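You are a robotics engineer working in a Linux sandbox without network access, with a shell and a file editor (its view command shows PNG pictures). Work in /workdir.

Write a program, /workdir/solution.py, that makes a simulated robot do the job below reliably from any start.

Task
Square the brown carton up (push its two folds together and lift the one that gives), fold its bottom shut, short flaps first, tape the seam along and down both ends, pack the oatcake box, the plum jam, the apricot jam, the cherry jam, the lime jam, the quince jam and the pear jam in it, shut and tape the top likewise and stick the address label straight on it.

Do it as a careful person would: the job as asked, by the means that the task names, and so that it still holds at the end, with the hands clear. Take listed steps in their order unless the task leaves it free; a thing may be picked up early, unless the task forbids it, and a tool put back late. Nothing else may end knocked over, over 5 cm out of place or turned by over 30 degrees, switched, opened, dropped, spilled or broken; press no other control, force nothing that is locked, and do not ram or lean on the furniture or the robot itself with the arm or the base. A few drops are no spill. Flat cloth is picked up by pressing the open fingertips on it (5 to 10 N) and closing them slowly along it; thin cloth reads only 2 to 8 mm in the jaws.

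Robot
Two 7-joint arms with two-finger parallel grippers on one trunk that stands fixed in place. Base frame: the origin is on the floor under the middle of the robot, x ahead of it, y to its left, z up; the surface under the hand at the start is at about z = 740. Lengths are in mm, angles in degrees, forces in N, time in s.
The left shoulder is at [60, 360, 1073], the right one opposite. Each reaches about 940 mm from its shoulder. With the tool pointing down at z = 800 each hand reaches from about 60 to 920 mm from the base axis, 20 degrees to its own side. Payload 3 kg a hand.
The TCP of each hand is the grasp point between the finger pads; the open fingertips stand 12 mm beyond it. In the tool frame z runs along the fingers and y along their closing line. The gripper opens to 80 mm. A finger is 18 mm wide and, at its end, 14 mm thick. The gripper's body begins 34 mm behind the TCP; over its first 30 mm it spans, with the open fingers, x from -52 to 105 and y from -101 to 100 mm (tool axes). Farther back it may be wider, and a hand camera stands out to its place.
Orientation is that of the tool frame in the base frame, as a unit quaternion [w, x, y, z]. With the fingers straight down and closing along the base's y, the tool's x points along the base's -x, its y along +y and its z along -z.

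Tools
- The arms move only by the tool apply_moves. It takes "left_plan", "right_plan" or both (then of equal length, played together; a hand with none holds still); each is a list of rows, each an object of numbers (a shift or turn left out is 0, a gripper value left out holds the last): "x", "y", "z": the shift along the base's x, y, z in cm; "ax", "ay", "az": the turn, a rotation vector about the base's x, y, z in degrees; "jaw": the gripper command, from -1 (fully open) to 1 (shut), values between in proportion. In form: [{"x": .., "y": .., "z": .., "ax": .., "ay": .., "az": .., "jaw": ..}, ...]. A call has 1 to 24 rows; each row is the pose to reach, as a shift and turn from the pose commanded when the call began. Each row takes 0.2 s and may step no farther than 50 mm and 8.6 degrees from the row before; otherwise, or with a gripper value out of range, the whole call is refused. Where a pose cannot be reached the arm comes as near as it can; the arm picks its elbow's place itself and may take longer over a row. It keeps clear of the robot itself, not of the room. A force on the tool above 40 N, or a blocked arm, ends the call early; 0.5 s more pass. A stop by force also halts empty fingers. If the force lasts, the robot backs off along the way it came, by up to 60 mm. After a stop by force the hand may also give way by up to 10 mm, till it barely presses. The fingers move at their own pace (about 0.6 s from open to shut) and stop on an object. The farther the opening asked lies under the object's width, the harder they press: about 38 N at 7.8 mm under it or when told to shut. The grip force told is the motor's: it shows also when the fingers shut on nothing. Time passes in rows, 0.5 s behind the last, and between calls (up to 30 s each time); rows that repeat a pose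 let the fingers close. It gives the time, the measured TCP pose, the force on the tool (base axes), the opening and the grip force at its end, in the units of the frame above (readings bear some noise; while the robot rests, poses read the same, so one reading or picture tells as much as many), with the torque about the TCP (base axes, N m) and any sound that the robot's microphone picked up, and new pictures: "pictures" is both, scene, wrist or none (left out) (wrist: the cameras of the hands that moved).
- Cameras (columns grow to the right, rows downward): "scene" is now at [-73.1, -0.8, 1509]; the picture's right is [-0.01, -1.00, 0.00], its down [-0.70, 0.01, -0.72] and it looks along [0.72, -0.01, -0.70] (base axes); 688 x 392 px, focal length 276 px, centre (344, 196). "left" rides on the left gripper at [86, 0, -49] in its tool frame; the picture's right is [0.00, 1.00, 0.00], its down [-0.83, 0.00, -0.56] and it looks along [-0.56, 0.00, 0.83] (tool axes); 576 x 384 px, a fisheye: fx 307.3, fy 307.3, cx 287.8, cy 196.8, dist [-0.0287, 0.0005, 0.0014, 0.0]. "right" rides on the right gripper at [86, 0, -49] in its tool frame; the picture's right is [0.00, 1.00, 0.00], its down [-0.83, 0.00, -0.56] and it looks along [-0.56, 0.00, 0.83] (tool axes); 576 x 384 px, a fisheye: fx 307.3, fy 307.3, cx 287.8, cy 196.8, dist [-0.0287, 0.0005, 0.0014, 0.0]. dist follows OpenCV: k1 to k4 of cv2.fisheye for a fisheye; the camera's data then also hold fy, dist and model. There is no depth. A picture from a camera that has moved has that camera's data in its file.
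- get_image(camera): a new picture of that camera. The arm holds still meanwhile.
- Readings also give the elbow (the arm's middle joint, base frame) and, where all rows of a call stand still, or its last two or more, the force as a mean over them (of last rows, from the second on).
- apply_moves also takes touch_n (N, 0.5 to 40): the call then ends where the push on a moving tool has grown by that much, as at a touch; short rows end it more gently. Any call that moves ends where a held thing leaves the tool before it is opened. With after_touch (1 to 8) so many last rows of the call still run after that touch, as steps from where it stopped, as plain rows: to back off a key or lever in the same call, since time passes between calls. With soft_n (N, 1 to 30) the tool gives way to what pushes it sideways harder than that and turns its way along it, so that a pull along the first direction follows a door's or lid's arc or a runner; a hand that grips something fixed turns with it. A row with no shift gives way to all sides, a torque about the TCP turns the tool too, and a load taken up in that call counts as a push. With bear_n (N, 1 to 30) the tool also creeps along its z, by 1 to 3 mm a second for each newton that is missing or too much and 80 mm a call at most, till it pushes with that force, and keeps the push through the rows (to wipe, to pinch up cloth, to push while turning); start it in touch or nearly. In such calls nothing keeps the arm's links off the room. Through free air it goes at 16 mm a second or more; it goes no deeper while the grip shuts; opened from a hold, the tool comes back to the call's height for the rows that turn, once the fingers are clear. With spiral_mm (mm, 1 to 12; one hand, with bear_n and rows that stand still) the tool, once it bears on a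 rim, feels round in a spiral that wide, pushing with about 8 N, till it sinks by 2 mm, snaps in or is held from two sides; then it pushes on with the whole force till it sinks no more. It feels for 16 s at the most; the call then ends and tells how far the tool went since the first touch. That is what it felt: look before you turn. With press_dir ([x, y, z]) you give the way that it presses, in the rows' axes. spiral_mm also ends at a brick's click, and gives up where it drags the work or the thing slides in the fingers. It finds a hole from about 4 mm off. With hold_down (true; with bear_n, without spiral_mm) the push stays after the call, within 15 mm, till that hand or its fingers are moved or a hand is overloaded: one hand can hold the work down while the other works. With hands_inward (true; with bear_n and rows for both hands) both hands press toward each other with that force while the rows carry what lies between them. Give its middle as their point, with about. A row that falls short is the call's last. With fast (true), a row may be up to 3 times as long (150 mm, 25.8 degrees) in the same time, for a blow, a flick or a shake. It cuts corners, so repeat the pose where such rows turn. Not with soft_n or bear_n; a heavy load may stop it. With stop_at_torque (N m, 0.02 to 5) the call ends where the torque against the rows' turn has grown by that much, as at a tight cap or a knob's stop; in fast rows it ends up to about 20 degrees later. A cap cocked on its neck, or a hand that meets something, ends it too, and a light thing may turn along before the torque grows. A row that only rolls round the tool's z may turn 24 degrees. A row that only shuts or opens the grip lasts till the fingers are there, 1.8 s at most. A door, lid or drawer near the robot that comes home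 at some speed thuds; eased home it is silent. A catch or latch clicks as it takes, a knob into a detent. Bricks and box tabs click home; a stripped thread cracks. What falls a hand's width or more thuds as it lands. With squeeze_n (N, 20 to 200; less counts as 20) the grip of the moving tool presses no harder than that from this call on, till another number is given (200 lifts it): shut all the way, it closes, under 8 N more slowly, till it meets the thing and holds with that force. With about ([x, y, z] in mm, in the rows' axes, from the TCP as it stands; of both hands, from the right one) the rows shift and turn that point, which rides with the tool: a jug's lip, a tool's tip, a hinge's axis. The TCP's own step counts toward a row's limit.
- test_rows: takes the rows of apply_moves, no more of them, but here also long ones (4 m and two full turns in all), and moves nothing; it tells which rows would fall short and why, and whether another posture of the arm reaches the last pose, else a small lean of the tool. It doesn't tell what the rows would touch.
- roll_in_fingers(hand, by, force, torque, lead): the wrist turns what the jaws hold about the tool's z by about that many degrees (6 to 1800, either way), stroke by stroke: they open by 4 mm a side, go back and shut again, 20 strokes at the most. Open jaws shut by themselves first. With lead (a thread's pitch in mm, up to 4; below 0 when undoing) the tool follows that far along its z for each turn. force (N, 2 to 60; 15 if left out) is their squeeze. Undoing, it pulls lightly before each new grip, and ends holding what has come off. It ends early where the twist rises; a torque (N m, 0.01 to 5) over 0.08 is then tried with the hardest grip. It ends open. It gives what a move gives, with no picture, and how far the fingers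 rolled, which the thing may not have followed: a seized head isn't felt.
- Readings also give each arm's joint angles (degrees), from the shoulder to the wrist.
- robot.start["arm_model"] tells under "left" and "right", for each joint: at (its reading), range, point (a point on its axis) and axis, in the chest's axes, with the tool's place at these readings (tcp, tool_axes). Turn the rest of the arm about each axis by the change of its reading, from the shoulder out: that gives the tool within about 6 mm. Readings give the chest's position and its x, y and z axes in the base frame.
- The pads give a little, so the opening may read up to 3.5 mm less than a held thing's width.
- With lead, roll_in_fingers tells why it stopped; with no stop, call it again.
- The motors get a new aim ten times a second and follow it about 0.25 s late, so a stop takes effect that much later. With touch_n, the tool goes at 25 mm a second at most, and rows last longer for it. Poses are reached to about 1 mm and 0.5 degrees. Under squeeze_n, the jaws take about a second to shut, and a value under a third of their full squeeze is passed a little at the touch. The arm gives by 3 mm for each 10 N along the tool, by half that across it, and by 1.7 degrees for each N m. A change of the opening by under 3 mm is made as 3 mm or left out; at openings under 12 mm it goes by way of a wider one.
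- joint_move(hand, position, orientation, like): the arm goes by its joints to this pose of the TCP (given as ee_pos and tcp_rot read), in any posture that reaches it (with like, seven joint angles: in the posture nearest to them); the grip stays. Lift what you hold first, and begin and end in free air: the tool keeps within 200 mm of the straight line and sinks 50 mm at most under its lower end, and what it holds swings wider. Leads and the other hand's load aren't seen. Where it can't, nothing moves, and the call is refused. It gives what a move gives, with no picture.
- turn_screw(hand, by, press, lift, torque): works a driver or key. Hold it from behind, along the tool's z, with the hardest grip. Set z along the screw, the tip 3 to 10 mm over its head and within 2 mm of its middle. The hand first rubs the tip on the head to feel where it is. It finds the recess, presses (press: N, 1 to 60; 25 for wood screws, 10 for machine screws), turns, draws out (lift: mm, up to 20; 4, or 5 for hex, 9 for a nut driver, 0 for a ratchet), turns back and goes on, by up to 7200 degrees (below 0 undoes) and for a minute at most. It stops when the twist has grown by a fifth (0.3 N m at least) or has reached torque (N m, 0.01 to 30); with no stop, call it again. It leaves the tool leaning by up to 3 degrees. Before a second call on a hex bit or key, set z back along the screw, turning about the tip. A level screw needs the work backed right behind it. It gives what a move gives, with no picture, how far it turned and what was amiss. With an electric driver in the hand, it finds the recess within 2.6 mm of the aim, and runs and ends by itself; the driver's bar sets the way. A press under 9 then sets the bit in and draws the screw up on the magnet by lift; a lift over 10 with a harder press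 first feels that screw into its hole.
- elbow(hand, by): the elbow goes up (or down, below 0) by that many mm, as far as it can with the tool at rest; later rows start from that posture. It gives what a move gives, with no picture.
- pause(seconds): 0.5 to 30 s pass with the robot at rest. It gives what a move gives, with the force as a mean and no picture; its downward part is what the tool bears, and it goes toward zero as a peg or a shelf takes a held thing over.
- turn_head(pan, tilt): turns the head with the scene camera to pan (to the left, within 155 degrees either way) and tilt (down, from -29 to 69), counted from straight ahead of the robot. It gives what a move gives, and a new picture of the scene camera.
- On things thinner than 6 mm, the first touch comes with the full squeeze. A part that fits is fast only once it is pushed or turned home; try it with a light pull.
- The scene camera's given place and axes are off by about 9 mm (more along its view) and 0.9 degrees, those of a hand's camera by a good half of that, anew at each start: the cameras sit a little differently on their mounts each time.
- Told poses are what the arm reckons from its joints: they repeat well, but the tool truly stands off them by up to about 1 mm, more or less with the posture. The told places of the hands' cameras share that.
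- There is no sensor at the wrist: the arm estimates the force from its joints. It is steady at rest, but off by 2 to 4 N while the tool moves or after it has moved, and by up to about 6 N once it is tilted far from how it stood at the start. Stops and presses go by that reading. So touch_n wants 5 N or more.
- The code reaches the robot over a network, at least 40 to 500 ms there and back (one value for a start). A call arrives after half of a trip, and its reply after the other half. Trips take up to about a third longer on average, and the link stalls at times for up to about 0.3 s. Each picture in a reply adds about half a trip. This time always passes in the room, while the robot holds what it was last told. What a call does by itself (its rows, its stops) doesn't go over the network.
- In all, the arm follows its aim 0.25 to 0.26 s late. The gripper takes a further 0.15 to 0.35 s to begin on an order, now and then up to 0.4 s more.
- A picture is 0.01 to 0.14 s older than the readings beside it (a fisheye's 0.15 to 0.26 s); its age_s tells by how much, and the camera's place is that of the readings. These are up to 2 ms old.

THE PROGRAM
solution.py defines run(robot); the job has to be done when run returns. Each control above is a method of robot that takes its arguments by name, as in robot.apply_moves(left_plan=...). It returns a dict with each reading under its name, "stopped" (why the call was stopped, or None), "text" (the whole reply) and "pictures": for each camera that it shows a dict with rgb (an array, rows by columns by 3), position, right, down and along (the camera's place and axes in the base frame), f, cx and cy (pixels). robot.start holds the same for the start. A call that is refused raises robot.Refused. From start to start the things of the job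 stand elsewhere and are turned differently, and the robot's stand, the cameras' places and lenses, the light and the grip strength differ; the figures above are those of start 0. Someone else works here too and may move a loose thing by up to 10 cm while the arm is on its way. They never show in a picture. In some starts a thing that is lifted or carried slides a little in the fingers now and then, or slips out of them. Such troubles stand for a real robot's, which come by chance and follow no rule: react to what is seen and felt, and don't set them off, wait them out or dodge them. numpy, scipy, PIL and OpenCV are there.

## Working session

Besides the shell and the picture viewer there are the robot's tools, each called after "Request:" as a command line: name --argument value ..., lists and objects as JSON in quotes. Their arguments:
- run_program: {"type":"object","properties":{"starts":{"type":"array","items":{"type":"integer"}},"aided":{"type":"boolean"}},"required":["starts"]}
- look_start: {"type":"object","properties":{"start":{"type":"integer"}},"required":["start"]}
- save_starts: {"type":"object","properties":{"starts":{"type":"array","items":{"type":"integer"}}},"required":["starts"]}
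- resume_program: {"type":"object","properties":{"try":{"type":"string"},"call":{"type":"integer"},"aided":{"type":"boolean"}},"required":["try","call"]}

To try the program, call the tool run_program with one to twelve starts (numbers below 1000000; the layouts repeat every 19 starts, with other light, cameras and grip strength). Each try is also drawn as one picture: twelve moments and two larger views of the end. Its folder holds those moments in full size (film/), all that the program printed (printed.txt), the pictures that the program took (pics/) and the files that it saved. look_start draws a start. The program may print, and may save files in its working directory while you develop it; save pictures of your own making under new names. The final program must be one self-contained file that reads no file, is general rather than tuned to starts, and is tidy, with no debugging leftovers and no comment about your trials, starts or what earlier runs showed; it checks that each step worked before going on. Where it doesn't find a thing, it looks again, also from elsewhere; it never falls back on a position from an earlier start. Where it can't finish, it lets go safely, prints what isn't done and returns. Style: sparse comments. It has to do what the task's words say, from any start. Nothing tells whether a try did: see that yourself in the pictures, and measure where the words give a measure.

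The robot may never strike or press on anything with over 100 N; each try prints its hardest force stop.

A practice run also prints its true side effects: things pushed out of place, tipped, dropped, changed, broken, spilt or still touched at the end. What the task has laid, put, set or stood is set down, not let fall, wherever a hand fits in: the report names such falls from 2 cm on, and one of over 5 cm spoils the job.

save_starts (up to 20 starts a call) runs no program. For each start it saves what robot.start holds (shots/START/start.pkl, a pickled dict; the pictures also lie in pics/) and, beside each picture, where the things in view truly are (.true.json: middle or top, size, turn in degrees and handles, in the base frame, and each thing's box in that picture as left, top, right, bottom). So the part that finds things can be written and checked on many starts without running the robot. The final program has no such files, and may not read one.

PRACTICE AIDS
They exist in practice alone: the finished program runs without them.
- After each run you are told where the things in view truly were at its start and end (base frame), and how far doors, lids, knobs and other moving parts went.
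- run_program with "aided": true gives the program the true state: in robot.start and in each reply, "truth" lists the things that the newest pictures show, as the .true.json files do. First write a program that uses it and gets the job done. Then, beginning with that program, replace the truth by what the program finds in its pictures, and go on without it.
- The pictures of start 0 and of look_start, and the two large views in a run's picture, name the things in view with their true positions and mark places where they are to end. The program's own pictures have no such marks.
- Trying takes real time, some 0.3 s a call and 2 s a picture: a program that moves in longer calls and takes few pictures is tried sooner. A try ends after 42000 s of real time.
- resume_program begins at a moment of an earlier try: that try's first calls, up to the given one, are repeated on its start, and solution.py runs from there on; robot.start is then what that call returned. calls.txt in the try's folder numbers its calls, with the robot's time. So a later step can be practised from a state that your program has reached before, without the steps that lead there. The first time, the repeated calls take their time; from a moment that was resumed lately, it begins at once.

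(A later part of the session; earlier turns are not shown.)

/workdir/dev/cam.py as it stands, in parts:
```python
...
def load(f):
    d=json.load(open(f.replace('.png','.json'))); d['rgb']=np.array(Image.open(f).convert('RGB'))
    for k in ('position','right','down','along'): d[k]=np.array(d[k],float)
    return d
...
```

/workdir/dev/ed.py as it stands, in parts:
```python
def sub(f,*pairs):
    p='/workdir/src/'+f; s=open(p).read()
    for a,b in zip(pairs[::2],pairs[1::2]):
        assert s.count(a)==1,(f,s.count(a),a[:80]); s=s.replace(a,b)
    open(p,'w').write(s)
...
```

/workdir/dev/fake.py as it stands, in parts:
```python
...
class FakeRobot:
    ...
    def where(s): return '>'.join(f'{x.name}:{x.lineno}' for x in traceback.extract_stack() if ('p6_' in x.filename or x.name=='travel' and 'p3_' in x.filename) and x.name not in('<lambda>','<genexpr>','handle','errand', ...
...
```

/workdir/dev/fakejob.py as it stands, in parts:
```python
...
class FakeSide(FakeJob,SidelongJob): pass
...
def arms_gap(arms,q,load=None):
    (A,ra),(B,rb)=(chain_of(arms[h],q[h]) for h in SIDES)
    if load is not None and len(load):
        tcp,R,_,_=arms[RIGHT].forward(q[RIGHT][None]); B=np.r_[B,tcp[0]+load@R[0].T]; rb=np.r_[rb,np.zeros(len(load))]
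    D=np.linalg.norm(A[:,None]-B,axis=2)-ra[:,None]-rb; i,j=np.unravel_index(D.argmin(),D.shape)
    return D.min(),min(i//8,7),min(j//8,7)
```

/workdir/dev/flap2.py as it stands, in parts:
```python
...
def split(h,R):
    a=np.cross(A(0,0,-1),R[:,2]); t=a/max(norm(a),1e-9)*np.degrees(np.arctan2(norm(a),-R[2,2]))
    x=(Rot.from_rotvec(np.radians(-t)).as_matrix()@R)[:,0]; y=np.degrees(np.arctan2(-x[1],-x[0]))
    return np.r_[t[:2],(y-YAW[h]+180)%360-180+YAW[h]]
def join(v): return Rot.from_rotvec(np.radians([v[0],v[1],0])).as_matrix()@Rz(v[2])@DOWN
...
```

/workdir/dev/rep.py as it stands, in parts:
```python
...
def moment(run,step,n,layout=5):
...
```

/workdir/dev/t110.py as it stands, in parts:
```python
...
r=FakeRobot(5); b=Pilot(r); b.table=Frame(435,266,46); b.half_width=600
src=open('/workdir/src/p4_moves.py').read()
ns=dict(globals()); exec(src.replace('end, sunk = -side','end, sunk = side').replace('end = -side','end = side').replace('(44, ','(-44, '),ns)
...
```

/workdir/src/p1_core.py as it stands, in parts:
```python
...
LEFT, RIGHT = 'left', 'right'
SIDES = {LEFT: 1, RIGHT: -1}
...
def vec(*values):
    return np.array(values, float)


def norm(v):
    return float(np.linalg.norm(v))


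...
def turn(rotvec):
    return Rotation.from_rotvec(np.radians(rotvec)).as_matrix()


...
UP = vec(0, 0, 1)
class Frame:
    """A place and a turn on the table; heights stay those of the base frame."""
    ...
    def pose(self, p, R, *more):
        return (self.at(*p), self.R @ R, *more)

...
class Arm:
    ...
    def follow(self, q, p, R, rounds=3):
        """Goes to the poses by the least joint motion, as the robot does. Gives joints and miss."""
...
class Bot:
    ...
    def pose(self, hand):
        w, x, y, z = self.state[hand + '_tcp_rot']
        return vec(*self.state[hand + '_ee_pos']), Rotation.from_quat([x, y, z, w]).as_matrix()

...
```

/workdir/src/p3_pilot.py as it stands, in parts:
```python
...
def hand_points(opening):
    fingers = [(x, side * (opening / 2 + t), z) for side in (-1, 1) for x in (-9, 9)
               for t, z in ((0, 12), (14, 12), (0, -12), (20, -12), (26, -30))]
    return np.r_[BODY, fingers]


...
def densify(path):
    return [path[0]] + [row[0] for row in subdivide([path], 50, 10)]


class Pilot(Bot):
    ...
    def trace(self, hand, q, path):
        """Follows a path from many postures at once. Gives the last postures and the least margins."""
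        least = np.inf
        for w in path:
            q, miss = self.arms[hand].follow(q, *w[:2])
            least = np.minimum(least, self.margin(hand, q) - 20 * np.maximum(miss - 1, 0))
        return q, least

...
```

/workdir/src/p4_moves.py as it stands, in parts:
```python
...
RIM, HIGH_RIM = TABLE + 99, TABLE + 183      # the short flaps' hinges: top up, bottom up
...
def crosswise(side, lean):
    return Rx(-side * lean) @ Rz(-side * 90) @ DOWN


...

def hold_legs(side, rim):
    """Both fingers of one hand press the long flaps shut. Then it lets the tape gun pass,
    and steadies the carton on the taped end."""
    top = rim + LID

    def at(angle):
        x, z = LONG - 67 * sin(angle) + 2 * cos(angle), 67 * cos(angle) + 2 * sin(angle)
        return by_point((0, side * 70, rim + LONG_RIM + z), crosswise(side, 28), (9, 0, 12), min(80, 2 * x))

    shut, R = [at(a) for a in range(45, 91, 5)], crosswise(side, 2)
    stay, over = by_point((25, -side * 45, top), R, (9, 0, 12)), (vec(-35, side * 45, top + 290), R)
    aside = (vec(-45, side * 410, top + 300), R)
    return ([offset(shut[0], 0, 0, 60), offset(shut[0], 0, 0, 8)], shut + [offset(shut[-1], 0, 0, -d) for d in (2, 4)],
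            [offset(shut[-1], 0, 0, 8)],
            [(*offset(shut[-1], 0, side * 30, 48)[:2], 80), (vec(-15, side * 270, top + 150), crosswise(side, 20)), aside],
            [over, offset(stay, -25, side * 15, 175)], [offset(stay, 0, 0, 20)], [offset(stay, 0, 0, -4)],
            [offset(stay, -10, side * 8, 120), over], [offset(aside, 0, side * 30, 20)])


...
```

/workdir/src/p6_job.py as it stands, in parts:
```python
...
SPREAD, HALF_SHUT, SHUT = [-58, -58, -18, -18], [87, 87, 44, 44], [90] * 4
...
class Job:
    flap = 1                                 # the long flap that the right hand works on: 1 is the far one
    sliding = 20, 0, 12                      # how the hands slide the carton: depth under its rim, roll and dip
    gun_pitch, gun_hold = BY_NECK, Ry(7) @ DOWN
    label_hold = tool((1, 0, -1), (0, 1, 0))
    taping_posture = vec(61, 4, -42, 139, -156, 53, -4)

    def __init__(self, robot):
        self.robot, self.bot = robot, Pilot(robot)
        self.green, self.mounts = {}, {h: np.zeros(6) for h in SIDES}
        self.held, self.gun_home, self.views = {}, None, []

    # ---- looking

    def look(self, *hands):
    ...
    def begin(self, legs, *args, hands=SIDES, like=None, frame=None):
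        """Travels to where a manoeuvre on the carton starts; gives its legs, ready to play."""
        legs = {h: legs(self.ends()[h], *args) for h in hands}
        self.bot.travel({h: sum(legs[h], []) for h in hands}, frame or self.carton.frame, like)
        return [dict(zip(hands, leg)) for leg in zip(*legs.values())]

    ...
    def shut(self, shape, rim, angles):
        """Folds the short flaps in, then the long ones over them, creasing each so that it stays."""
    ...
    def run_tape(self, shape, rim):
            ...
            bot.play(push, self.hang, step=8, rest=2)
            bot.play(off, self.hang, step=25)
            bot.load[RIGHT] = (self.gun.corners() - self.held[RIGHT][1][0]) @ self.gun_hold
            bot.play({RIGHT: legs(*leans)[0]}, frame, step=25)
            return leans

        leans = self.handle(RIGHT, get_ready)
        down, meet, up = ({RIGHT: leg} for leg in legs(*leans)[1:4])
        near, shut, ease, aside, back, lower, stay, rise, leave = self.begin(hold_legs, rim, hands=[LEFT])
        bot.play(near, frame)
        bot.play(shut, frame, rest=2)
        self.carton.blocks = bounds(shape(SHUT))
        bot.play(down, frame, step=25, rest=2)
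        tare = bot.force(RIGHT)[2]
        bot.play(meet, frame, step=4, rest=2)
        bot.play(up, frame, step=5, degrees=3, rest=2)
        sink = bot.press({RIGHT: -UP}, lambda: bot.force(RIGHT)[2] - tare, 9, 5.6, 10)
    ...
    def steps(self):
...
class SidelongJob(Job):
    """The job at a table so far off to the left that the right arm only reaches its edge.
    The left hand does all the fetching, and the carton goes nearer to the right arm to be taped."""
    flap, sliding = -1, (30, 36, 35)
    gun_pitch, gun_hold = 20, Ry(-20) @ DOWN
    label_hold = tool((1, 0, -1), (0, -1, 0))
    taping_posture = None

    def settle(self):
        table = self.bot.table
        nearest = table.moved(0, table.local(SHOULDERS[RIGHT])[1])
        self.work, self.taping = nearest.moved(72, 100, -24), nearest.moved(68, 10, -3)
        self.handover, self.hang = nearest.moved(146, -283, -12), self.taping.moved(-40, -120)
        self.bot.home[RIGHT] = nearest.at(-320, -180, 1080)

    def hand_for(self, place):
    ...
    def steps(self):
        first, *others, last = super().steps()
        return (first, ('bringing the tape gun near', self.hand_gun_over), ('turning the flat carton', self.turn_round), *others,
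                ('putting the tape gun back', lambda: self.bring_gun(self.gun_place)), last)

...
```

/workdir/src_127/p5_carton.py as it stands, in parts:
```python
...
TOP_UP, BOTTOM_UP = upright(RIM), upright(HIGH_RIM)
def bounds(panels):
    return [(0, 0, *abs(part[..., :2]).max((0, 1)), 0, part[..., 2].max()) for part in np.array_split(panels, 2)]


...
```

```bash
cd /workdir; python3 - <<'E'
import json,glob,numpy as np,collections
tot=0;c=collections.Counter()
for f in sorted(glob.glob('runs/1[1-3]*/log.jsonl')):
    prev=None
    for x in map(json.loads,open(f)):
        if 'left_joint angles' in x:
            q=np.array(x['left_joint angles']+x['right_joint angles'])
            if x['call']=='joint_move' and prev is not None:
                tot+=1
                if np.linalg.norm(q-prev)<3: c[(f.split('/')[1],x['tag'],x['where'][-90:])]+=1
            prev=q
print(tot)
for k,v in c.items(): print(v,k)
E
```

```text
604
1 ('110_start74', 'turning it over', 'tumble:1687>begin:1628>travel:783>change_posture:813>reposture:295')
1 ('110_start79', 'making room', 'le:1463>errand:1537>put_on_table:1428>put:1403>travel:783>change_posture:813>reposture:295')
1 ('110_start87', 'making room', 'le:1463>errand:1537>put_on_table:1428>put:1403>travel:783>change_posture:813>reposture:295')
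1 ('115_start106', 'making room', 'nd:1563>put_on_table:1454>put:1428>travel:783>set_out:794>change_posture:827>reposture:297')
1 ('115_start89', 'making room', 'nd:1563>put_on_table:1454>put:1428>travel:783>set_out:794>change_posture:827>reposture:297')
2 ('115_start89', 'turning it over', 'tumble:1711>begin:1652>travel:783>set_out:794>change_posture:827>reposture:297')
2 ('115_start93', 'turning it over', 'tumble:1711>begin:1652>travel:783>set_out:794>change_posture:827>reposture:297')
2 ('116_start122', 'turning it over', 'tumble:1711>begin:1652>travel:783>set_out:794>change_posture:827>reposture:297')
3 ('132_start24', 'taping the top', 'n_tape:1870>begin:1720>travel:2214>travel:795>set_out:807>change_posture:841>reposture:307')
3 ('138_start100', 'taping the top', 'n_tape:1885>begin:1728>travel:2240>travel:795>set_out:807>change_posture:845>reposture:307')
2 ('138_start138', 'taping the top', 'n_tape:1885>begin:1728>travel:2240>travel:795>set_out:807>change_posture:845>reposture:307')
3 ('138_start62', 'taping the top', 'n_tape:1885>begin:1728>travel:2240>travel:795>set_out:807>change_posture:845>reposture:307')
```

```bash
cd /workdir/dev; cat > e.py <<'E'
from ed import *
sub('p4_moves.py','''def hold_legs(side, rim):
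    """Both fingers of one hand press the long flaps shut. Then it lets the tape gun pass,
    and steadies the carton on the taped end."""''','''def hold_legs(side, rim, wait):
    """Both fingers of one hand press the long flaps shut. Then it lets the tape gun pass, waiting that far beyond
    the seam's line, and steadies the carton on the taped end."""''',
"aside = (vec(-45, side * 410, top + 300), R)","aside = (vec(wait, side * 410, top + 300), R)",
"(vec(-15, side * 270, top + 150), crosswise(side, 20))","(vec(wait / 3, side * 270, top + 150), crosswise(side, 20))")
sub('p6_job.py',"self.begin(hold_legs, rim, hands=[LEFT])","self.begin(hold_legs, rim, self.wait, hands=[LEFT])",
"    taping_posture = vec(61, 4, -42, 139, -156, 53, -4)\n","    taping_posture, wait = vec(61, 4, -42, 139, -156, 53, -4), -45\n",
"    taping_posture = None\n","    taping_posture, wait = None, 120\n")
E
python3 e.py; cat > t133.py <<'E'
from rep import *
r,job=moment('138_start100',11,718); b=job.bot
b.things.remove(job.gun)
for rim,sh in (RIM,TOP_UP),(HIGH_RIM,BOTTOM_UP):
  for f in Frame(628.9,219.8,40.7),job.taping:
    job.carton.frame=f; job.carton.blocks=bounds(sh(HALF_SHUT))
    for ax in -45,90,120,150:
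        path=[f.pose(*w) for w in sum(hold_legs(1,rim,ax),[])]
        Q=np.array([[a,.7,9-a,140,47,24,-81] for a in range(-50,70,10)],float)
        Q,_=b.arms[LEFT].follow(Q,path[0][0]*(1,1,0)+UP*966.6,path[0][1],10)
        print(rim,ax,b.trace(LEFT,Q,densify([(path[0][0]*(1,1,0)+UP*966.6,path[0][1])]+path))[1].round())
print(Q[:,0].round())
E
OMP_NUM_THREADS=1 python3 t133.py; A=1 N=40 OMP_NUM_THREADS=1 python3 fake.py 5
```

```text
839.0 -45 [-82. -74. -51. -41. -15.  20.  41.  40.  36.  16.  -0. -12.]
839.0 90 [-40. -16. -71.  23.  52.  63.  62.  61.  61.  60.  52.  41.]
839.0 120 [-38.  -6.  19.  37.  64.  68.  67.  66.  66.  65.  64.  57.]
839.0 150 [-37.   3.  20.  49.  73.  72.  71.  71.  70.  69.  68.  67.]
839.0 -45 [-91. -83. -58. -43. -23.  13.  34.  33.  32.  15.  -1. -13.]
839.0 90 [-47. -27.   0.  10.  41.  57.  55.  54.  54.  53.  47.  36.]
839.0 120 [ -44.  -19. -103.   24.   53.   61.   60.   59.   58.   58.   57.   50.]
839.0 150 [-43. -11. -17.  36.  64.  66.  65.  64.  63.  62.  61.  61.]
923.0 -45 [-58. -45. -30. -16.  15.  49.  61.  42.  19.  -3. -17. -28.]
923.0 90 [  -8. -526.   17.   42.   64.   79.   78.   77.   68.   50.   36.   24.]
923.0 120 [  -2. -402.   27.   53.   74.   82.   81.   80.   76.   58.   44.   32.]
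923.0 150 [ 3. 28. 37. 63. 81. 84. 83. 82. 81. 67. 52. 40.]
923.0 -45 [ -65.  -51. -590.  -22.   11.   46.   55.   37.   14.   -7.  -21.  -32.]
923.0 90 [ -16. -421.    8.   32.   56.   73.   72.   71.   60.   42.   28.   18.]
923.0 120 [  -9. -117.   17.   43.   66.   76.   75.   74.   68.   50.   36.   25.]
923.0 150 [  -4. -307.   26.   53.   74.   78.   77.   76.   75.   58.   44.   33.]
[-49. -39. -29. -19.  -9.   1.  11.  21.  31.  41.  51.  61.]
5: t=1874 calls=708 jm=23 moved=8 longJM 403 left pack:725>stow:739>put:282>travel:143
    longJM 434 left stick_label:788>lay_label:772>travel:143
    longJM 609 left stand_at:109>travel:143
```

```bash
cd /workdir/dev; grep -n "def arms_gap" -A22 lib.py lib0.py fakejob.py | head -40; cat > t134.py <<'E'
from fake import *
import fake
for wait in -45,120:
    r=FakeRobot(5); job=FakeSide(r); r.job=job; job.n=5; job.wait=wait
    rec={}
    old=r.apply_moves
    def am(left_plan=None,right_plan=None,**o):
        w=r.where()
        if 'run_tape' not in w: return old(left_plan,right_plan,**o)
        n=len(left_plan or right_plan); base=dict(r.aim); out=None; key=(job.carton.blocks is None,w)
        q=dict(r.q)
        for i in range(n):
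            A={}
            for h,plan in ((LEFT,left_plan),(RIGHT,right_plan)):
                if plan:
                    x=plan[i]; A[h]=base[h][0]+10*vec(x['x'],x['y'],x['z']),turn(vec(x['ax'],x['ay'],x['az']))@base[h][1]; q[h],_=r.arms[h].follow(q[h],*A[h],4)
                else: A[h]=base[h]
            g=arms_gap(r.arms,{h:q[h][0] for h in SIDES},job.bot.load[RIGHT])
            P={h:A[h][0]+hand_points(60)@A[h][1].T for h in SIDES}
            d=np.linalg.norm(P[LEFT][:,None]-P[RIGHT],axis=2).min()
            rec[w]=min(rec.get(w,(999,)),(round(g[0]),g[1:],round(d)))
        return old(left_plan,right_plan,**o)
    r.apply_moves=am
    for i,(name,step) in enumerate(job.steps()):
        if i>11: break
        step()
    print(wait)
    for k,v in rec.items():
        if v[0]<120: print('  ',k,v)
E
OMP_NUM_THREADS=1 python3 t134.py; grep -n "bot.play(back, frame)\|bot.play(leave\|bot.play(aside" ../src/p6_job.py
```

```text
fakejob.py:85:def arms_gap(arms,q,load=None):
fakejob.py-86-    (A,ra),(B,rb)=(chain_of(arms[h],q[h]) for h in SIDES)
fakejob.py-87-    if load is not None and len(load):
fakejob.py-88-        tcp,R,_,_=arms[RIGHT].forward(q[RIGHT][None]); B=np.r_[B,tcp[0]+load@R[0].T]; rb=np.r_[rb,np.zeros(len(load))]
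fakejob.py-89-    D=np.linalg.norm(A[:,None]-B,axis=2)-ra[:,None]-rb; i,j=np.unravel_index(D.argmin(),D.shape)
fakejob.py-90-    return D.min(),min(i//8,7),min(j//8,7)
-45
   tape:916>tape:639>run_tape:673>get_ready:664>travel:143 (106, (7, 7), 240)
   tape:916>tape:639>run_tape:673>get_ready:666 (18, (7, 7), 101)
   tape:916>tape:639>run_tape:673>get_ready:667 (6, (7, 7), 45)
   tape:916>tape:639>run_tape:673>get_ready:668 (7, (7, 7), 39)
   tape:916>tape:639>run_tape:685 (41, (np.int64(4), np.int64(7)), 48)
   tape:916>tape:639>run_tape:686 (42, (7, np.int64(7)), 42)
   tape:916>tape:639>run_tape:687 (53, (7, np.int64(7)), 53)
   tape:916>tape:639>run_tape:688 (62, (np.int64(0), np.int64(6)), 110)
   tape:916>tape:639>run_tape:689 (55, (7, 7), 56)
   tape:916>tape:639>run_tape:691 (51, (np.int64(0), np.int64(6)), 174)
   tape:916>tape:639>run_tape:692 (49, (np.int64(0), np.int64(6)), 176)
   tape:916>tape:639>run_tape:693 (33, (np.int64(0), np.int64(6)), 197)
   tape:916>tape:639>run_tape:694 (51, (np.int64(0), np.int64(6)), 185)
   tape:916>tape:639>run_tape:695 (31, (7, 7), 100)
   tape:916>tape:639>run_tape:696 (60, (np.int64(0), np.int64(6)), 143)
   tape:916>tape:639>run_tape:698 (72, (np.int64(0), np.int64(6)), 91)
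   tape:916>tape:639>run_tape:699 (70, (7, 7), 70)
120
   tape:916>tape:639>run_tape:673>get_ready:664>travel:143 (106, (7, 7), 240)
   tape:916>tape:639>run_tape:673>get_ready:666 (18, (7, 7), 101)
   tape:916>tape:639>run_tape:673>get_ready:667 (6, (7, 7), 45)
   tape:916>tape:639>run_tape:673>get_ready:668 (7, (7, 7), 39)
   tape:916>tape:639>run_tape:685 (41, (np.int64(4), np.int64(7)), 48)
   tape:916>tape:639>run_tape:686 (42, (7, np.int64(7)), 42)
   tape:916>tape:639>run_tape:687 (53, (7, np.int64(7)), 53)
   tape:916>tape:639>run_tape:688 (62, (np.int64(0), np.int64(6)), 151)
   tape:916>tape:639>run_tape:689 (60, (np.int64(0), np.int64(6)), 157)
   tape:916>tape:639>run_tape:691 (51, (np.int64(0), np.int64(6)), 174)
   tape:916>tape:639>run_tape:692 (49, (np.int64(0), np.int64(6)), 176)
   tape:916>tape:639>run_tape:693 (33, (np.int64(0), np.int64(6)), 197)
   tape:916>tape:639>run_tape:694 (51, (np.int64(0), np.int64(6)), 185)
   tape:916>tape:639>run_tape:695 (31, (7, 7), 100)
   tape:916>tape:639>run_tape:696 (60, (np.int64(0), np.int64(6)), 143)
   tape:916>tape:639>run_tape:698 (72, (np.int64(0), np.int64(6)), 109)
   tape:916>tape:639>run_tape:699 (86, (np.int64(0), np.int64(6)), 161)
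687:        bot.play(aside, frame)
689:        bot.play(back, frame)
698:        bot.play(leave, frame)
```

```bash
cd /workdir; for r in 138_start119 138_start100 138_start138 138_start62 137_start81 137_start100; do echo == $r; python3 dev/lg.py $r 'STOP|stop|FAIL|MARGIN|Refus' | grep -v "feel:" | cut -c1-260 | head -24; done
```

```text
== 138_start119
238 MARGIN left 5 <lambda>>tumble>begin
344 MARGIN right 7 run_tape>handle>get_ready
556 MARGIN left 8 <lambda>>stow>put
594 MARGIN left 9 <lambda>>stow>put
708 MARGIN right 7 run_tape>handle>get_ready
796 MARGIN left 6 stick_label>lay_label>begin
== 138_start100
242 MARGIN left 7 <lambda>>tumble>begin
360 MARGIN right 8 run_tape>handle>get_ready
559 MARGIN left 9 <lambda>>stow>put
594 MARGIN left 4 <lambda>>stow>put
662 MARGIN right -8 slide>tumble>begin
701 MARGIN right 1 run_tape>handle>get_ready
718 FAIL <lambda>:2026>tape:2126>tape:1849>run_tape:1885>begin:1728>travel:2240>travel:802>require:36 NoWay('the arm takes no safe posture')
== 138_start138
346 MARGIN right 8 run_tape>handle>get_ready
551 MARGIN left 7 <lambda>>stow>put
590 MARGIN left 8 <lambda>>stow>put
716 MARGIN right 10 run_tape>handle>get_ready
733 FAIL <lambda>:2026>tape:2126>tape:1849>run_tape:1885>begin:1728>travel:2240>travel:802>require:36 NoWay('the arm takes no safe posture')
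== 138_start62
283 MARGIN left 7 <lambda>>tumble>begin
387 MARGIN right 1 run_tape>handle>get_ready
506 MARGIN left 5 fetch>pick>pick
571 MARGIN left 9 <lambda>>stow>put
606 MARGIN left 6 <lambda>>stow>put
716 MARGIN right 8 run_tape>handle>get_ready
733 FAIL <lambda>:2026>tape:2126>tape:1849>run_tape:1885>begin:1728>travel:2240>travel:802>require:36 NoWay('the arm takes no safe posture')
== 137_start81
223 MARGIN left 8 <lambda>>tumble>begin
325 MARGIN right 5 align>tumble>begin
366 MARGIN right 7 run_tape>handle>get_ready
426 MARGIN right 10 align>tumble>begin
555 MARGIN left 6 <lambda>>stow>put
594 MARGIN left 5 <lambda>>stow>put
724 MARGIN right 1 run_tape>handle>get_ready
807 MARGIN right -1 run_tape>handle>get_ready
891 FAIL stick_label:1988>lay_label:1972>begin:1721>travel:2230>travel:795>set_out:809>draw_back:820>travel:2230>travel:795>set_out:811>require:36 NoWay('no safe way for the arm')
== 137_start100
224 MARGIN left 8 <lambda>>tumble>begin
335 FAIL <lambda>:2011>tape:2116>tape:1839>run_tape:1873>handle:1548>get_ready:1864>travel:2230>travel:795>set_out:811>require:36 NoWay('no safe way for the arm')
```

```bash
cd /workdir; python3 - <<'E'
import json,glob
for run in '138_start119','138_start100','138_start138','138_start62','137_start81':
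    print(run)
    for x in map(json.loads,open(f'runs/{run}/log.jsonl')):
        if x.get('stopped') and 'feel' not in x.get('where',''): print('  ',x['n'],x['tag'],x['where'][-70:],x['stopped'][:150],x['left_contact_force'],x['right_contact_force'])
E
python3 dev/lg.py 138_start119 635 690 | cut -c1-220
```

```text
138_start119
   227 squaring the carton square:1753>open_out:1778>play:249 stopped in row 7 (left hand): the force on the tool changed by as much as was asked; the commanded pose now lies on the row's line, as far along as th [2.6, -1.1, 2.5] [0.6, 0.7, 0.6]
   264 shutting the bottom shut:1826>perform:1742>play:249 stopped in row 18 (right hand): the held thing left the tool; the commanded pose is now the measured one [-1.9, 0.5, 10.8] [2.6, 1.2, 7.2]
   620 shutting the top shut:1826>perform:1742>play:249 stopped in row 14 (right hand): the held thing left the tool; the commanded pose is now the measured one [-5.0, -1.4, 11.1] [2.7, -0.4, 5.3]
   621 shutting the top shut:1826>perform:1742>play:249 stopped in row 3 (left hand): the force on the tool passed its limit at 61 N (the readings are from after the stop); the commanded pose is now the mea [-2.3, 0.2, 7.0] [-0.5, -1.7, 6.0]
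138_start100
   231 squaring the carton square:1753>open_out:1778>play:249 stopped in row 8 (left hand): the force on the tool changed by as much as was asked; the commanded pose now lies on the row's line, as far along as th [1.5, 2.3, 3.8] [0.1, -0.9, -2.1]
   268 shutting the bottom shut:1826>perform:1742>play:249 stopped in row 15 (right hand): the held thing left the tool; the commanded pose is now the measured one [0.4, -0.6, 7.7] [5.7, 1.7, 6.4]
138_start138
   231 squaring the carton square:1753>open_out:1778>play:249 stopped in row 8 (left hand): the force on the tool changed by as much as was asked; the commanded pose now lies on the row's line, as far along as th [1.5, -1.3, 0.9] [-1.3, -1.9, -0.2]
138_start62
   272 squaring the carton square:1753>open_out:1778>play:249 stopped in row 8 (left hand): the force on the tool changed by as much as was asked; the commanded pose now lies on the row's line, as far along as th [0.3, -1.0, 2.7] [1.0, 3.4, 0.0]
137_start81
   212 squaring the carton square:1746>open_out:1771>play:249 stopped in row 7 (left hand): the force on the tool changed by as much as was asked; the commanded pose now lies on the row's line, as far along as th [0.4, -2.1, -0.6] [-0.9, 0.1, 0.4]
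   621 shutting the top shut:1819>perform:1735>play:249 stopped in row 2 (left hand): the force on the tool passed its limit at 47 N (the readings are from after the stop); the commanded pose is now the mea [-2.5, 0.2, 7.1] [1.2, -1.1, 9.5]
635 apply travel:2240>travel:797>play:249 l[504 526 1030]F[2 1 1]w80 r[616 38 1030]F[1 -1 -1]w80 
636 pause inspect:1407>look:1303>rest:269 l[503 526 1030]F[2 1 1]w80 r[616 38 1030]F[1 -1 -1]w80 
637 get_i shut:1817>inspect:1407>look:1304  
638 get_i shut:1817>inspect:1407>look:1304  
638 CARTON top 2 guess (559.4, 281.8, 13.0) [87, 87, 44, 44] got (560.0, 282.0, 13.1) [84, 84, 44, 44] 0.79 true (561.0, 283.5, -166.7) [87, 87, 43, 43] [89.9]
638 STEP 11 taping the top wall 1689
639 apply travel:2240>travel:797>play:249 l[504 526 1030]F[2 0 0]w80 r[483 -191 1079]F[1 1 0]w80 
640 apply travel:2240>travel:797>play:249 l[784 102 960]F[2 -1 1]w80 r[483 -190 1080]F[2 1 0]w80 
641 pause look_at:2067>look:1303>rest:269 l[784 102 960]F[2 -1 1]w80 r[483 -190 1080]F[2 1 0]w80 
642 get_i look_for:1394>look_at:2067>look:1304  
642 refind tape gun True  moved 1.5 err [ 0.1  1.1 -0.5]
643 apply set_out:807>change_posture:836>play:249 l[714 364 1052]F[1 0 0]w80 r[483 -190 1080]F[2 0 2]w80 
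644 apply set_out:807>change_posture:836>play:249 l[516 447 980]F[1 0 -1]w80 r[483 -190 1080]F[1 0 1]w80 
645 apply travel:2240>travel:797>play:249 l[517 447 966]F[1 0 0]w72 r[594 114 966]F[-1 0 0]w72 
646 apply slide:1837>tumble:1792>play:249 l[517 444 896]F[2 0 0]w72 r[593 118 896]F[0 -1 1]w72 
647 apply slide:1837>tumble:1793>play:249 l[520 432 816]F[1 0 0]w72 r[590 129 816]F[-1 0 0]w72 
648 apply slide:1837>tumble:1794>play:249 l[524 416 816]F[-1 10 0]w72 r[587 147 815]F[1 -8 0]w72 
649 apply slide:1837>tumble:1795>play:249 l[524 416 816]F[-2 16 0]w72 r[588 147 815]F[2 -14 0]w72 
650 apply slide:1837>tumble:1805>play:249 l[489 359 823]F[-9 12 -1]w72 r[673 154 824]F[8 -10 0]w72 
651 apply slide:1837>tumble:1808>play:249 l[483 367 816]F[1 -1 -1]w72 r[679 148 816]F[0 0 0]w72 
652 apply slide:1837>tumble:1809>play:249 l[466 386 966]F[2 1 0]w72 r[696 128 966]F[0 0 -1]w72 
653 apply set_out:807>change_posture:836>play:249 l[472 381 1030]F[1 0 0]w72 r[696 128 965]F[0 0 0]w72 
654 apply set_out:807>change_posture:836>play:249 l[418 447 1030]F[1 0 0]w72 r[696 128 965]F[-1 -2 -1]w72 
655 apply travel:2240>travel:797>play:249 l[418 447 1030]F[2 0 0]w80 r[693 80 998]F[0 0 0]w80 
656 apply travel:2240>travel:797>play:249 l[418 447 1030]F[3 0 0]w80 r[690 36 1030]F[0 0 0]w80 
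657 pause inspect:1407>look:1303>rest:269 l[418 447 1030]F[2 0 0]w80 r[690 35 1030]F[0 0 0]w80 
658 get_i slide:1838>inspect:1407>look:1304  
659 get_i slide:1838>inspect:1407>look:1304  
659 CARTON top 2 guess (584.7, 260.8, 42.0) [87, 87, 44, 44] got (574.2, 250.2, 40.4) [86, 84, 44, 44] 0.76 true (574.5, 250.5, -139.3) [87, 87, 43, 43] [89.9]
660 apply set_out:807>change_posture:836>play:249 l[471 381 1031]F[1 -1 -1]w80 r[690 36 1030]F[1 0 0]w80 
661 apply set_out:807>change_posture:836>play:249 l[460 376 965]F[1 0 0]w80 r[690 36 1030]F[2 0 1]w80 
662 apply travel:2240>travel:797>play:249 l[460 376 965]F[1 0 -1]w72 r[685 78 998]F[1 -1 1]w72 
663 apply travel:2240>travel:797>play:249 l[460 376 965]F[1 0 0]w72 r[681 118 966]F[1 -2 0]w72 
664 apply slide:1837>tumble:1792>play:249 l[462 374 896]F[2 0 -1]w72 r[679 120 896]F[0 -1 0]w72 
665 apply slide:1837>tumble:1793>play:249 l[469 364 816]F[1 0 0]w72 r[670 129 816]F[0 -1 1]w72 
666 apply slide:1837>tumble:1794>play:249 l[481 352 815]F[-6 8 0]w72 r[661 141 817]F[7 -7 0]w72 
667 apply slide:1837>tumble:1795>play:249 l[480 352 815]F[-10 13 0]w72 r[661 141 817]F[8 -11 1]w72 
668 apply slide:1837>tumble:1805>play:249 l[528 316 822]F[-9 10 -1]w72 r[712 110 825]F[9 -11 0]w72 
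669 apply slide:1837>tumble:1808>play:249 l[521 323 816]F[2 -1 0]w72 r[718 105 816]F[0 0 0]w72 
670 apply slide:1837>tumble:1809>play:249 l[504 342 966]F[2 0 -1]w72 r[736 86 966]F[1 -2 0]w72 
671 apply set_out:807>change_posture:836>play:249 l[505 342 966]F[2 1 -1]w72 r[707 59 957]F[0 0 0]w72 
672 apply set_out:807>change_posture:836>play:249 l[504 342 966]F[2 0 0]w72 r[709 -10 1030]F[2 0 0]w72 
673 apply travel:2240>travel:797>play:249 l[479 373 998]F[2 1 1]w80 r[709 -9 1030]F[1 0 1]w80 
674 apply travel:2240>travel:797>play:249 l[457 403 1030]F[0 0 1]w80 r[709 -10 1030]F[0 0 1]w80 
675 pause inspect:1407>look:1303>rest:269 l[457 403 1029]F[1 0 1]w80 r[709 -10 1030]F[0 0 1]w80 
676 get_i slide:1838>inspect:1407>look:1304  
677 get_i slide:1838>inspect:1407>look:1304  
677 CARTON top 2 guess (623.5, 217.7, 42.0) [87, 87, 44, 44] got (616.7, 210.4, 41.0) [84, 86, 42, 44] 0.74 true (618.5, 211.5, -138.7) [87, 87, 43, 43] [89.9]
678 apply set_out:807>change_posture:836>play:249 l[456 403 1030]F[1 0 0]w80 r[778 -9 942]F[0 1 1]w80 
679 apply set_out:807>change_posture:836>play:249 l[456 403 1030]F[2 0 0]w80 r[817 23 853]F[0 1 1]w80 
680 apply set_out:807>change_posture:841>play:249 l[456 403 1030]F[2 0 0]w80 r[817 23 933]F[1 1 0]w56 
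681 joint set_out:807>change_posture:845>reposture:307 l[456 403 1030]F[2 -1 0]w80 r[817 23 934]F[-1 0 0]w56 
682 apply travel:2240>travel:797>play:249 l[456 403 1030]F[2 -1 0]w80 r[817 24 814]F[1 0 1]w56 
683 apply pick:1459>glide:831>play:249 l[456 403 1030]F[1 0 0]w80 r[817 23 919]F[1 0 0]w56 
684 pause pick:1460>look:1303>rest:269 l[456 403 1030]F[1 0 0]w80 r[817 23 919]F[1 0 1]w56 
685 get_i pick:2061>pick:1460>look:1304  
685 refind tape gun True  moved 0.8 err [ 0.9  1.1 -0.2]
686 apply pick:1467>take:1474>play:249 l[456 403 1030]F[2 0 1]w80 r[818 24 800]F[0 1 0]w56 
687 apply take:1475>feel:289>play:249 l[456 403 1030]F[2 0 1]w80 r[817 24 769]F[0 1 1]w56 
688 apply take:1475>grip:283>play:249 l[456 403 1030]F[2 -1 1]w80 r[818 24 769]F[1 1 0]w22 
689 apply take:1484>shift:279>play:249 l[456 403 1030]F[2 0 1]w80 r[818 23 769]F[1 1 0]w22 
690 apply handle:1555>errand:1673>play:249 l[456 403 1030]F[2 0 1]w80 r[725 -36 769]F[1 0 0]w22 
```

```bash
cd /workdir; python3 dev/lg.py 138_start119 606 634 | cut -c1-240; python3 dev/lg.py 137_start81 610 626 | cut -c1-240; for r in 138_start100 138_start138 138_start62; do python3 dev/lg.py $r "shut:1826|CARTON top" | tail -26 | head -22| cut -c1-220; echo; done
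```

```text
606 apply travel:2240>travel:797>play:249 l[488 562 985]F[1 -2 0]w80 r[652 11 986]F[1 0 0]w80 
607 apply shut:1829>perform:1742>play:249 l[492 548 854]F[2 -1 1]w80 r[647 25 856]F[1 0 0]w80 
608 apply shut:1829>perform:1742>play:249 l[524 438 892]F[1 0 3]w80 r[615 134 892]F[1 -2 3]w80 
609 apply shut:1829>perform:1742>play:249 l[533 410 837]F[4 -3 6]w80 r[607 163 840]F[0 4 6]w80 
610 apply shut:1829>perform:1742>play:249 l[518 457 978]F[2 0 1]w80 r[621 116 979]F[1 1 1]w80 
611 apply travel:2240>travel:797>play:249 l[488 523 1034]F[1 -1 0]w80 r[631 44 1035]F[2 0 0]w80 
612 pause inspect:1407>look:1303>rest:269 l[488 523 1034]F[1 -1 0]w80 r[631 44 1035]F[2 0 1]w80 
613 get_i shut:1817>inspect:1407>look:1304  
614 get_i shut:1817>inspect:1407>look:1304  
614 CARTON top 2 guess (559.9, 282.9, 16.5) [50, 50, -18, -16] got (559.9, 282.9, 16.2) [44, 42, -18, -16] 0.68 true (560.0, 283.5, -163.3) [44, 48, -17, -19] [89.9]
615 apply travel:2240>travel:797>play:249 l[462 474 1035]F[3 0 1]w80 r[661 99 1035]F[0 -1 0]w80 
616 apply travel:2240>travel:797>play:249 l[438 427 1035]F[2 1 0]w80 r[683 138 1035]F[-1 -1 -1]w80 
617 apply shut:1826>perform:1742>play:249 l[438 422 897]F[2 -1 0]w80 r[682 143 897]F[0 0 1]w80 
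618 apply shut:1826>perform:1742>play:249 l[457 359 859]F[0 -2 14]w79 r[662 207 860]F[0 2 8]w80 
619 apply shut:1826>perform:1742>play:249 l[484 368 876]F[-10 0 29]w49 r[637 198 877]F[8 5 15]w51 
620 apply shut:1826>perform:1742>play:249 l[491 370 865]F[-5 -1 11]w22 r[632 196 868]F[3 0 5]w21 row 14 (right hand): the held thing left the tool
621 apply shut:1826>perform:1742>play:249 l[490 370 868]F[-2 0 7]w30 r[632 195 869]F[0 -2 6]w31 row 3 (left hand): passed its limit at 61 N 
622 apply back_out:1735>shift:279>play:249 l[488 380 892]F[1 0 1]w36 r[634 186 891]F[0 -1 0]w37 
623 apply back_out:1735>shift:279>play:249 l[483 399 906]F[2 1 0]w36 r[640 167 906]F[0 -1 0]w37 
624 apply back_out:1735>shift:279>play:249 l[482 399 1006]F[2 0 2]w36 r[639 167 1005]F[-1 -2 0]w37 
625 apply travel:2240>travel:797>play:249 l[488 465 1018]F[2 0 1]w80 r[632 80 1021]F[0 1 0]w80 
626 apply travel:2240>travel:797>play:249 l[490 523 1028]F[1 -1 0]w80 r[629 43 1027]F[2 0 0]w80 
627 pause inspect:1407>look:1303>rest:269 l[490 523 1028]F[1 -1 0]w80 r[629 43 1027]F[2 0 0]w80 
628 get_i shut:1817>inspect:1407>look:1304  
629 get_i shut:1817>inspect:1407>look:1304  
629 CARTON top 2 guess (559.9, 282.9, 16.2) [85, 85, 33, 33] got (559.4, 281.8, 13.0) [82, 84, 24, 30] 0.76 true (561.0, 283.5, -166.7) [85, 85, 28, 26] [89.9]
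630 apply travel:2240>travel:797>play:249 l[657 406 997]F[1 0 1]w52 r[462 158 997]F[1 0 1]w50 
631 apply shut:1823>perform:1742>play:249 l[681 319 917]F[2 0 1]w49 r[438 244 917]F[0 0 0]w50 
632 apply shut:1823>perform:1742>play:249 l[616 300 862]F[4 0 4]w51 r[504 266 862]F[-4 -1 5]w50 
633 apply shut:1823>perform:1742>play:249 l[642 305 910]F[2 -1 0]w51 r[477 259 910]F[1 0 -1]w50 
634 apply shut:1823>perform:1742>play:249 l[610 452 990]F[2 0 0]w51 r[509 112 990]F[1 0 0]w50 
610 apply shut:1822>perform:1735>play:249 l[523 457 978]F[1 0 -1]w80 r[628 115 979]F[0 1 2]w80 
611 apply travel:2230>travel:797>play:249 l[492 522 1035]F[3 -1 -2]w80 r[639 44 1035]F[0 1 0]w80 
612 pause inspect:1400>look:1296>rest:269 l[492 522 1034]F[3 -1 -2]w80 r[639 44 1035]F[0 1 0]w80 
613 get_i shut:1810>inspect:1400>look:1297  
614 get_i shut:1810>inspect:1400>look:1297  
614 CARTON top 2 guess (565.7, 282.9, 17.0) [50, 50, -18, -16] got (565.3, 282.7, 16.5) [44, 40, -18, -16] 0.69 true (565.5, 281.5, -163.1) [43, 48, -18, -17] [89.8]
615 apply travel:2230>travel:797>play:249 l[466 474 1035]F[1 2 -2]w80 r[668 99 1035]F[1 1 1]w80 
616 apply travel:2230>travel:797>play:249 l[442 427 1035]F[-1 2 -2]w80 r[690 138 1035]F[-3 0 0]w80 
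617 apply shut:1819>perform:1735>play:249 l[443 422 897]F[0 1 -2]w80 r[688 144 897]F[-1 -2 1]w80 
618 apply shut:1819>perform:1735>play:249 l[461 359 859]F[-1 0 12]w79 r[669 207 859]F[-2 2 10]w80 
619 apply shut:1819>perform:1735>play:249 l[489 368 875]F[-13 0 28]w48 r[643 198 877]F[7 3 17]w49 
620 apply shut:1819>perform:1735>play:249 l[496 370 861]F[-7 0 24]w18 r[636 196 863]F[1 2 19]w17 
621 apply shut:1819>perform:1735>play:249 l[495 370 863]F[-2 0 7]w23 r[638 197 866]F[1 -1 10]w24 row 2 (left hand): passed its limit at 47 N 
622 apply back_out:1728>shift:279>play:249 l[493 380 886]F[1 1 -2]w29 r[640 186 887]F[-2 -1 2]w30 
623 apply back_out:1728>shift:279>play:249 l[488 399 901]F[0 0 -3]w29 r[645 167 902]F[-2 0 -1]w30 
624 apply back_out:1728>shift:279>play:249 l[488 399 1001]F[1 0 -1]w29 r[646 167 1002]F[1 -1 1]w30 
625 apply travel:2230>travel:797>play:249 l[491 463 1015]F[0 -2 -2]w80 r[639 84 1018]F[0 0 0]w80 
626 apply travel:2230>travel:797>play:249 l[496 524 1028]F[2 0 -1]w80 r[635 42 1026]F[1 3 3]w80 
268 shut:1826>perform:1742>play:249 row 15 (right hand): the held thing left the tool
460 CARTON top 2 guess (562.7, 284.1, 21.0) [0, 0, 0, 0] got (561.1, 283.1, 20.7) [0, 0, 0, 0] 0.71 true (562.5, 283.5, -159.0) [0, 1, 0, 0] [89.9]
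468 CARTON top 2 guess (561.1, 283.1, 20.7) [-58, -58, 0, 0] got (561.1, 283.1, 20.4) [-58, -58, 0, -2] 0.7 true (562.0, 283.0, -159.3) [-58, -58, 0, 0] [89.9]
476 CARTON top 2 guess (561.1, 283.1, 20.4) [-58, -58, -18, -18] got (559.9, 284.2, 17.2) [-58, -58, -18, -18] 0.67 true (561.5, 283.5, -163.1) [-57, -58, -18, -18] [89.9]
605 CARTON top 2 guess (559.9, 284.2, 17.2) [-58, -58, -18, -18] got (561.1, 284.2, 17.0) [-58, -58, -18, -18] 0.62 true (562.0, 283.5, -162.8) [-58, -58, -18, -18] [89.9]
614 CARTON top 2 guess (561.1, 284.2, 17.0) [50, 50, -18, -18] got (560.8, 283.7, 16.7) [44, 40, -18, -18] 0.68 true (562.0, 283.5, -162.8) [44, 46, -18, -18] [89.9]
628 CARTON top 2 guess (560.8, 283.7, 16.7) [85, 85, 33, 33] got (559.3, 282.0, 14.4) [84, 85, 31, 32] 0.78 true (561.5, 282.5, -165.0) [85, 85, 31, 30] [89.9]
637 CARTON top 2 guess (559.3, 282.0, 14.4) [87, 87, 44, 44] got (559.5, 281.2, 14.9) [86, 87, 44, 44] 0.8 true (561.5, 282.5, -165.0) [87, 87, 43, 43] [89.9]
657 CARTON top 2 guess (584.7, 260.8, 42.0) [87, 87, 44, 44] got (609.3, 281.3, 41.4) [84, 86, 44, 42] 0.72 true (610.0, 280.5, -138.5) [87, 87, 42, 43] [89.9]
676 CARTON top 2 guess (623.5, 217.7, 42.0) [87, 87, 44, 44] got (628.9, 219.8, 40.7) [86, 86, 44, 44] 0.73 true (630.0, 220.5, -139.5) [87, 87, 42, 42] [89.9]

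448 CARTON top 2 guess (559.2, 288.0, 21.4) [0, 0, 0, 0] got (559.1, 287.2, 22.1) [2, 0, 0, -2] 0.71 true (559.0, 287.5, -158.4) [0, 1, -1, 0] [89.9]
456 CARTON top 2 guess (559.1, 287.2, 22.1) [-58, -58, 0, -2] got (558.8, 285.9, 22.3) [-60, -58, 0, -2] 0.69 true (558.5, 287.0, -158.1) [-58, -59, -1, 0] [89.9]
464 CARTON top 2 guess (558.8, 285.9, 22.3) [-58, -58, -18, -18] got (556.9, 289.5, 19.1) [-58, -58, -18, -18] 0.66 true (558.5, 290.5, -161.1) [-58, -59, -18, -17] [89.9]
601 CARTON top 2 guess (556.9, 289.5, 19.1) [-58, -58, -18, -18] got (557.0, 289.1, 18.9) [-60, -58, -18, -18] 0.62 true (558.5, 290.5, -161.1) [-58, -59, -18, -17] [89.9]
610 CARTON top 2 guess (557.0, 289.1, 18.9) [50, 50, -18, -18] got (558.4, 289.6, 19.4) [42, 42, -16, -18] 0.68 true (558.5, 290.5, -161.1) [44, 44, -18, -17] [89.9]
624 CARTON top 2 guess (558.4, 289.6, 19.4) [85, 85, 33, 33] got (558.6, 289.2, 17.2) [84, 85, 33, 33] 0.78 true (558.5, 289.5, -163.1) [86, 85, 32, 32] [89.9]
633 CARTON top 2 guess (558.6, 289.2, 17.2) [87, 87, 44, 44] got (558.7, 287.6, 17.2) [84, 84, 44, 44] 0.81 true (558.5, 289.5, -163.1) [87, 87, 44, 43] [89.9]
655 CARTON top 2 guess (581.4, 264.8, 42.4) [87, 87, 44, 44] got (570.0, 250.8, 42.0) [86, 86, 44, 44] 0.77 true (569.5, 252.5, -138.7) [87, 87, 43, 43] [89.9]
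671 CARTON top 2 guess (620.5, 222.0, 42.4) [87, 87, 44, 44] got (609.1, 209.5, 42.5) [84, 86, 44, 44] 0.76 true (608.5, 210.5, -138.0) [87, 87, 43, 43] [89.9]
685 CARTON top 2 guess (620.5, 222.0, 42.4) [87, 87, 44, 44] got (610.2, 208.3, 42.7) [86, 86, 44, 44] 0.76 true (611.0, 208.5, -137.8) [87, 87, 43, 43] [89.9]

472 CARTON top 2 guess (562.7, 284.1, 21.0) [0, 0, 0, 0] got (558.9, 283.0, 20.4) [0, 0, 0, -2] 0.7 true (560.5, 283.0, -159.1) [0, 1, -1, 0] [89.7]
480 CARTON top 2 guess (558.9, 283.0, 20.4) [-58, -58, 0, -2] got (557.1, 282.3, 20.1) [-58, -58, 0, -2] 0.69 true (558.5, 283.0, -159.6) [-58, -58, -1, 0] [89.7]
488 CARTON top 2 guess (557.1, 282.3, 20.1) [-58, -58, -18, -18] got (554.2, 281.7, 15.8) [-58, -58, -18, -18] 0.66 true (556.0, 282.5, -164.3) [-58, -58, -17, -19] [89.6]
617 CARTON top 2 guess (554.2, 281.7, 15.8) [-58, -58, -18, -18] got (554.6, 281.8, 15.6) [-58, -58, -18, -18] 0.62 true (556.0, 282.5, -164.3) [-58, -58, -17, -19] [89.6]
626 CARTON top 2 guess (554.6, 281.8, 15.6) [50, 50, -18, -18] got (554.5, 282.2, 15.5) [46, 44, -18, -18] 0.66 true (556.0, 282.5, -164.3) [46, 49, -17, -19] [89.6]
640 CARTON top 2 guess (554.5, 282.2, 15.5) [85, 85, 33, 33] got (555.2, 282.1, 14.3) [85, 85, 33, 34] 0.76 true (556.5, 282.0, -165.5) [86, 86, 33, 32] [89.6]
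649 CARTON top 2 guess (555.2, 282.1, 14.3) [87, 87, 44, 44] got (555.0, 281.6, 14.3) [84, 84, 44, 44] 0.77 true (556.5, 282.0, -165.5) [87, 87, 44, 44] [89.6]
671 CARTON top 2 guess (584.7, 260.8, 42.0) [87, 87, 44, 44] got (592.3, 266.5, 40.6) [86, 84, 44, 44] 0.74 true (594.0, 266.0, -139.0) [87, 87, 43, 43] [89.6]
685 CARTON top 2 guess (623.5, 217.7, 42.0) [87, 87, 44, 44] got (627.3, 221.1, 40.8) [86, 84, 44, 44] 0.72 true (629.0, 221.0, -139.0) [87, 87, 43, 43] [89.7]
```

```bash
cd /workdir; python3 - <<'E'
import json,glob,re
for f in sorted(glob.glob('runs/12[34]*/log.jsonl'))+sorted(glob.glob('runs/13[2-8]*/log.jsonl')):
    X=[x for x in map(json.loads,open(f)) if x.get('tag')=='shutting the top' and 'perform' in x.get('where','') and 'travel' not in x['where'] and 'back_out' not in x['where'] and x['call']=='apply_moves']
    if len(X)>9: print(f.split('/')[1],' | '.join(f"{x['left_contact_force'][2]:.0f},{x['right_contact_force'][2]:.0f} w{x['left_gripper_width']:.0f}{'*' if x['stopped'] else ''}" for x in X[4:11]))
E
```

```text
123_start122 2,-1 w80 | 11,9 w79 | 26,21 w49 | 12,8 w19* | 6,4 w51 | 2,1 w51 | 2,-0 w51
123_start125 1,2 w80 | 11,12 w79 | 23,20 w48 | 9,11 w15* | 6,6 w51 | 1,1 w52 | 1,0 w52
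123_start127 -2,-1 w80 | 9,10 w79 | 26,20 w48 | 24,20 w18 | 0,3 w52 | -1,-1 w52 | -2,-1 w52
123_start132 4,-0 w80 | 12,10 w80 | 27,20 w48 | 26,21 w19 | 5,4 w51 | 4,-1 w51 | 3,2 w51
123_start133 2,0 w80 | 12,12 w79 | 27,22 w48 | 25,19 w18 | 3,4 w51 | 2,1 w51 | 1,-1 w51
123_start134 2,-1 w80 | 11,8 w79 | 27,19 w48 | 8,6 w27* | 1,-2 w80 | 14,10 w79 | 26,21 w48
123_start135 -1,0 w80 | 9,10 w79 | 26,22 w49 | 23,21 w18 | 3,4 w52 | -1,-0 w52 | -1,0 w52
123_start136 -2,-2 w80 | 11,8 w80 | 25,20 w49 | 24,19 w18 | 0,2 w52 | -2,-1 w52 | -3,-3 w52
123_start137 -3,-1 w79 | 5,10 w79 | 18,21 w48 | 4,8 w17* | -3,3 w51 | -5,-1 w51 | -4,-1 w51
123_start139 2,-2 w80 | 14,6 w79 | 27,18 w48 | 12,5 w18* | 7,1 w51 | 3,-2 w52 | 3,-2 w52
124_start114 1,2 w80 | 12,12 w80 | 24,18 w50 | 22,18 w17 | 2,1 w51 | 2,2 w51 | 0,1 w51
124_start131 2,1 w80 | 14,11 w79 | 25,18 w49 | 24,17 w18 | 1,1 w52 | 1,1 w52 | 0,-1 w52
124_start133 2,0 w80 | 12,10 w79 | 26,14 w49 | 20,20 w18 | 2,2 w52 | 3,1 w52 | 2,0 w52
124_start140 -1,-1 w80 | 12,9 w80 | 23,15 w50 | 19,17 w18 | -1,-1 w51 | 0,-1 w51 | -1,-2 w51
124_start141 -1,-1 w80 | 8,8 w79 | 20,15 w48 | 6,7 w17* | 2,3 w51 | -1,-2 w52 | -1,-3 w52
124_start142 1,0 w80 | 14,9 w79 | 26,15 w49 | 26,18 w17 | 4,0 w52 | 3,-1 w52 | 2,-0 w52
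124_start144 -1,1 w80 | 9,11 w79 | 19,14 w49 | 6,7 w21* | 0,4 w51 | -5,1 w51 | -3,1 w51
124_start145 2,-1 w80 | 11,9 w79 | 20,17 w49 | 9,7 w19* | 5,2 w51 | 2,0 w52 | -1,-2 w52
124_start146 0,-0 w80 | 11,8 w79 | 24,16 w50 | 20,18 w18 | -0,-0 w51 | -1,-0 w51 | -0,1 w51
124_start148 -2,2 w80 | 8,11 w79 | 17,16 w49 | 17,19 w18 | -1,2 w51 | -1,1 w51 | -2,3 w51
132_start24 2,-3 w80 | 16,8 w79 | 29,14 w48 | 25,15 w18 | 3,-2 w52 | 2,-2 w52 | 2,-1 w52
137_start81 -2,1 w80 | 12,10 w79 | 28,17 w48 | 24,19 w18 | 7,10 w23* | 0,-1 w50 | 2,2 w50
138_start100 -4,-3 w80 | 10,7 w79 | 22,13 w49 | 21,16 w18 | -2,-0 w51 | -3,-2 w51 | -3,-2 w51
138_start119 0,1 w80 | 14,8 w79 | 29,15 w49 | 11,5 w22* | 7,6 w30* | 1,0 w49 | 4,5 w51
138_start138 -3,-1 w80 | 9,10 w79 | 25,14 w48 | 20,16 w18 | -3,0 w52 | -3,-2 w52 | -2,-1 w52
138_start62 -2,2 w80 | 10,11 w79 | 24,19 w49 | 18,19 w18 | -4,3 w51 | -2,2 w51 | -3,2 w51
```

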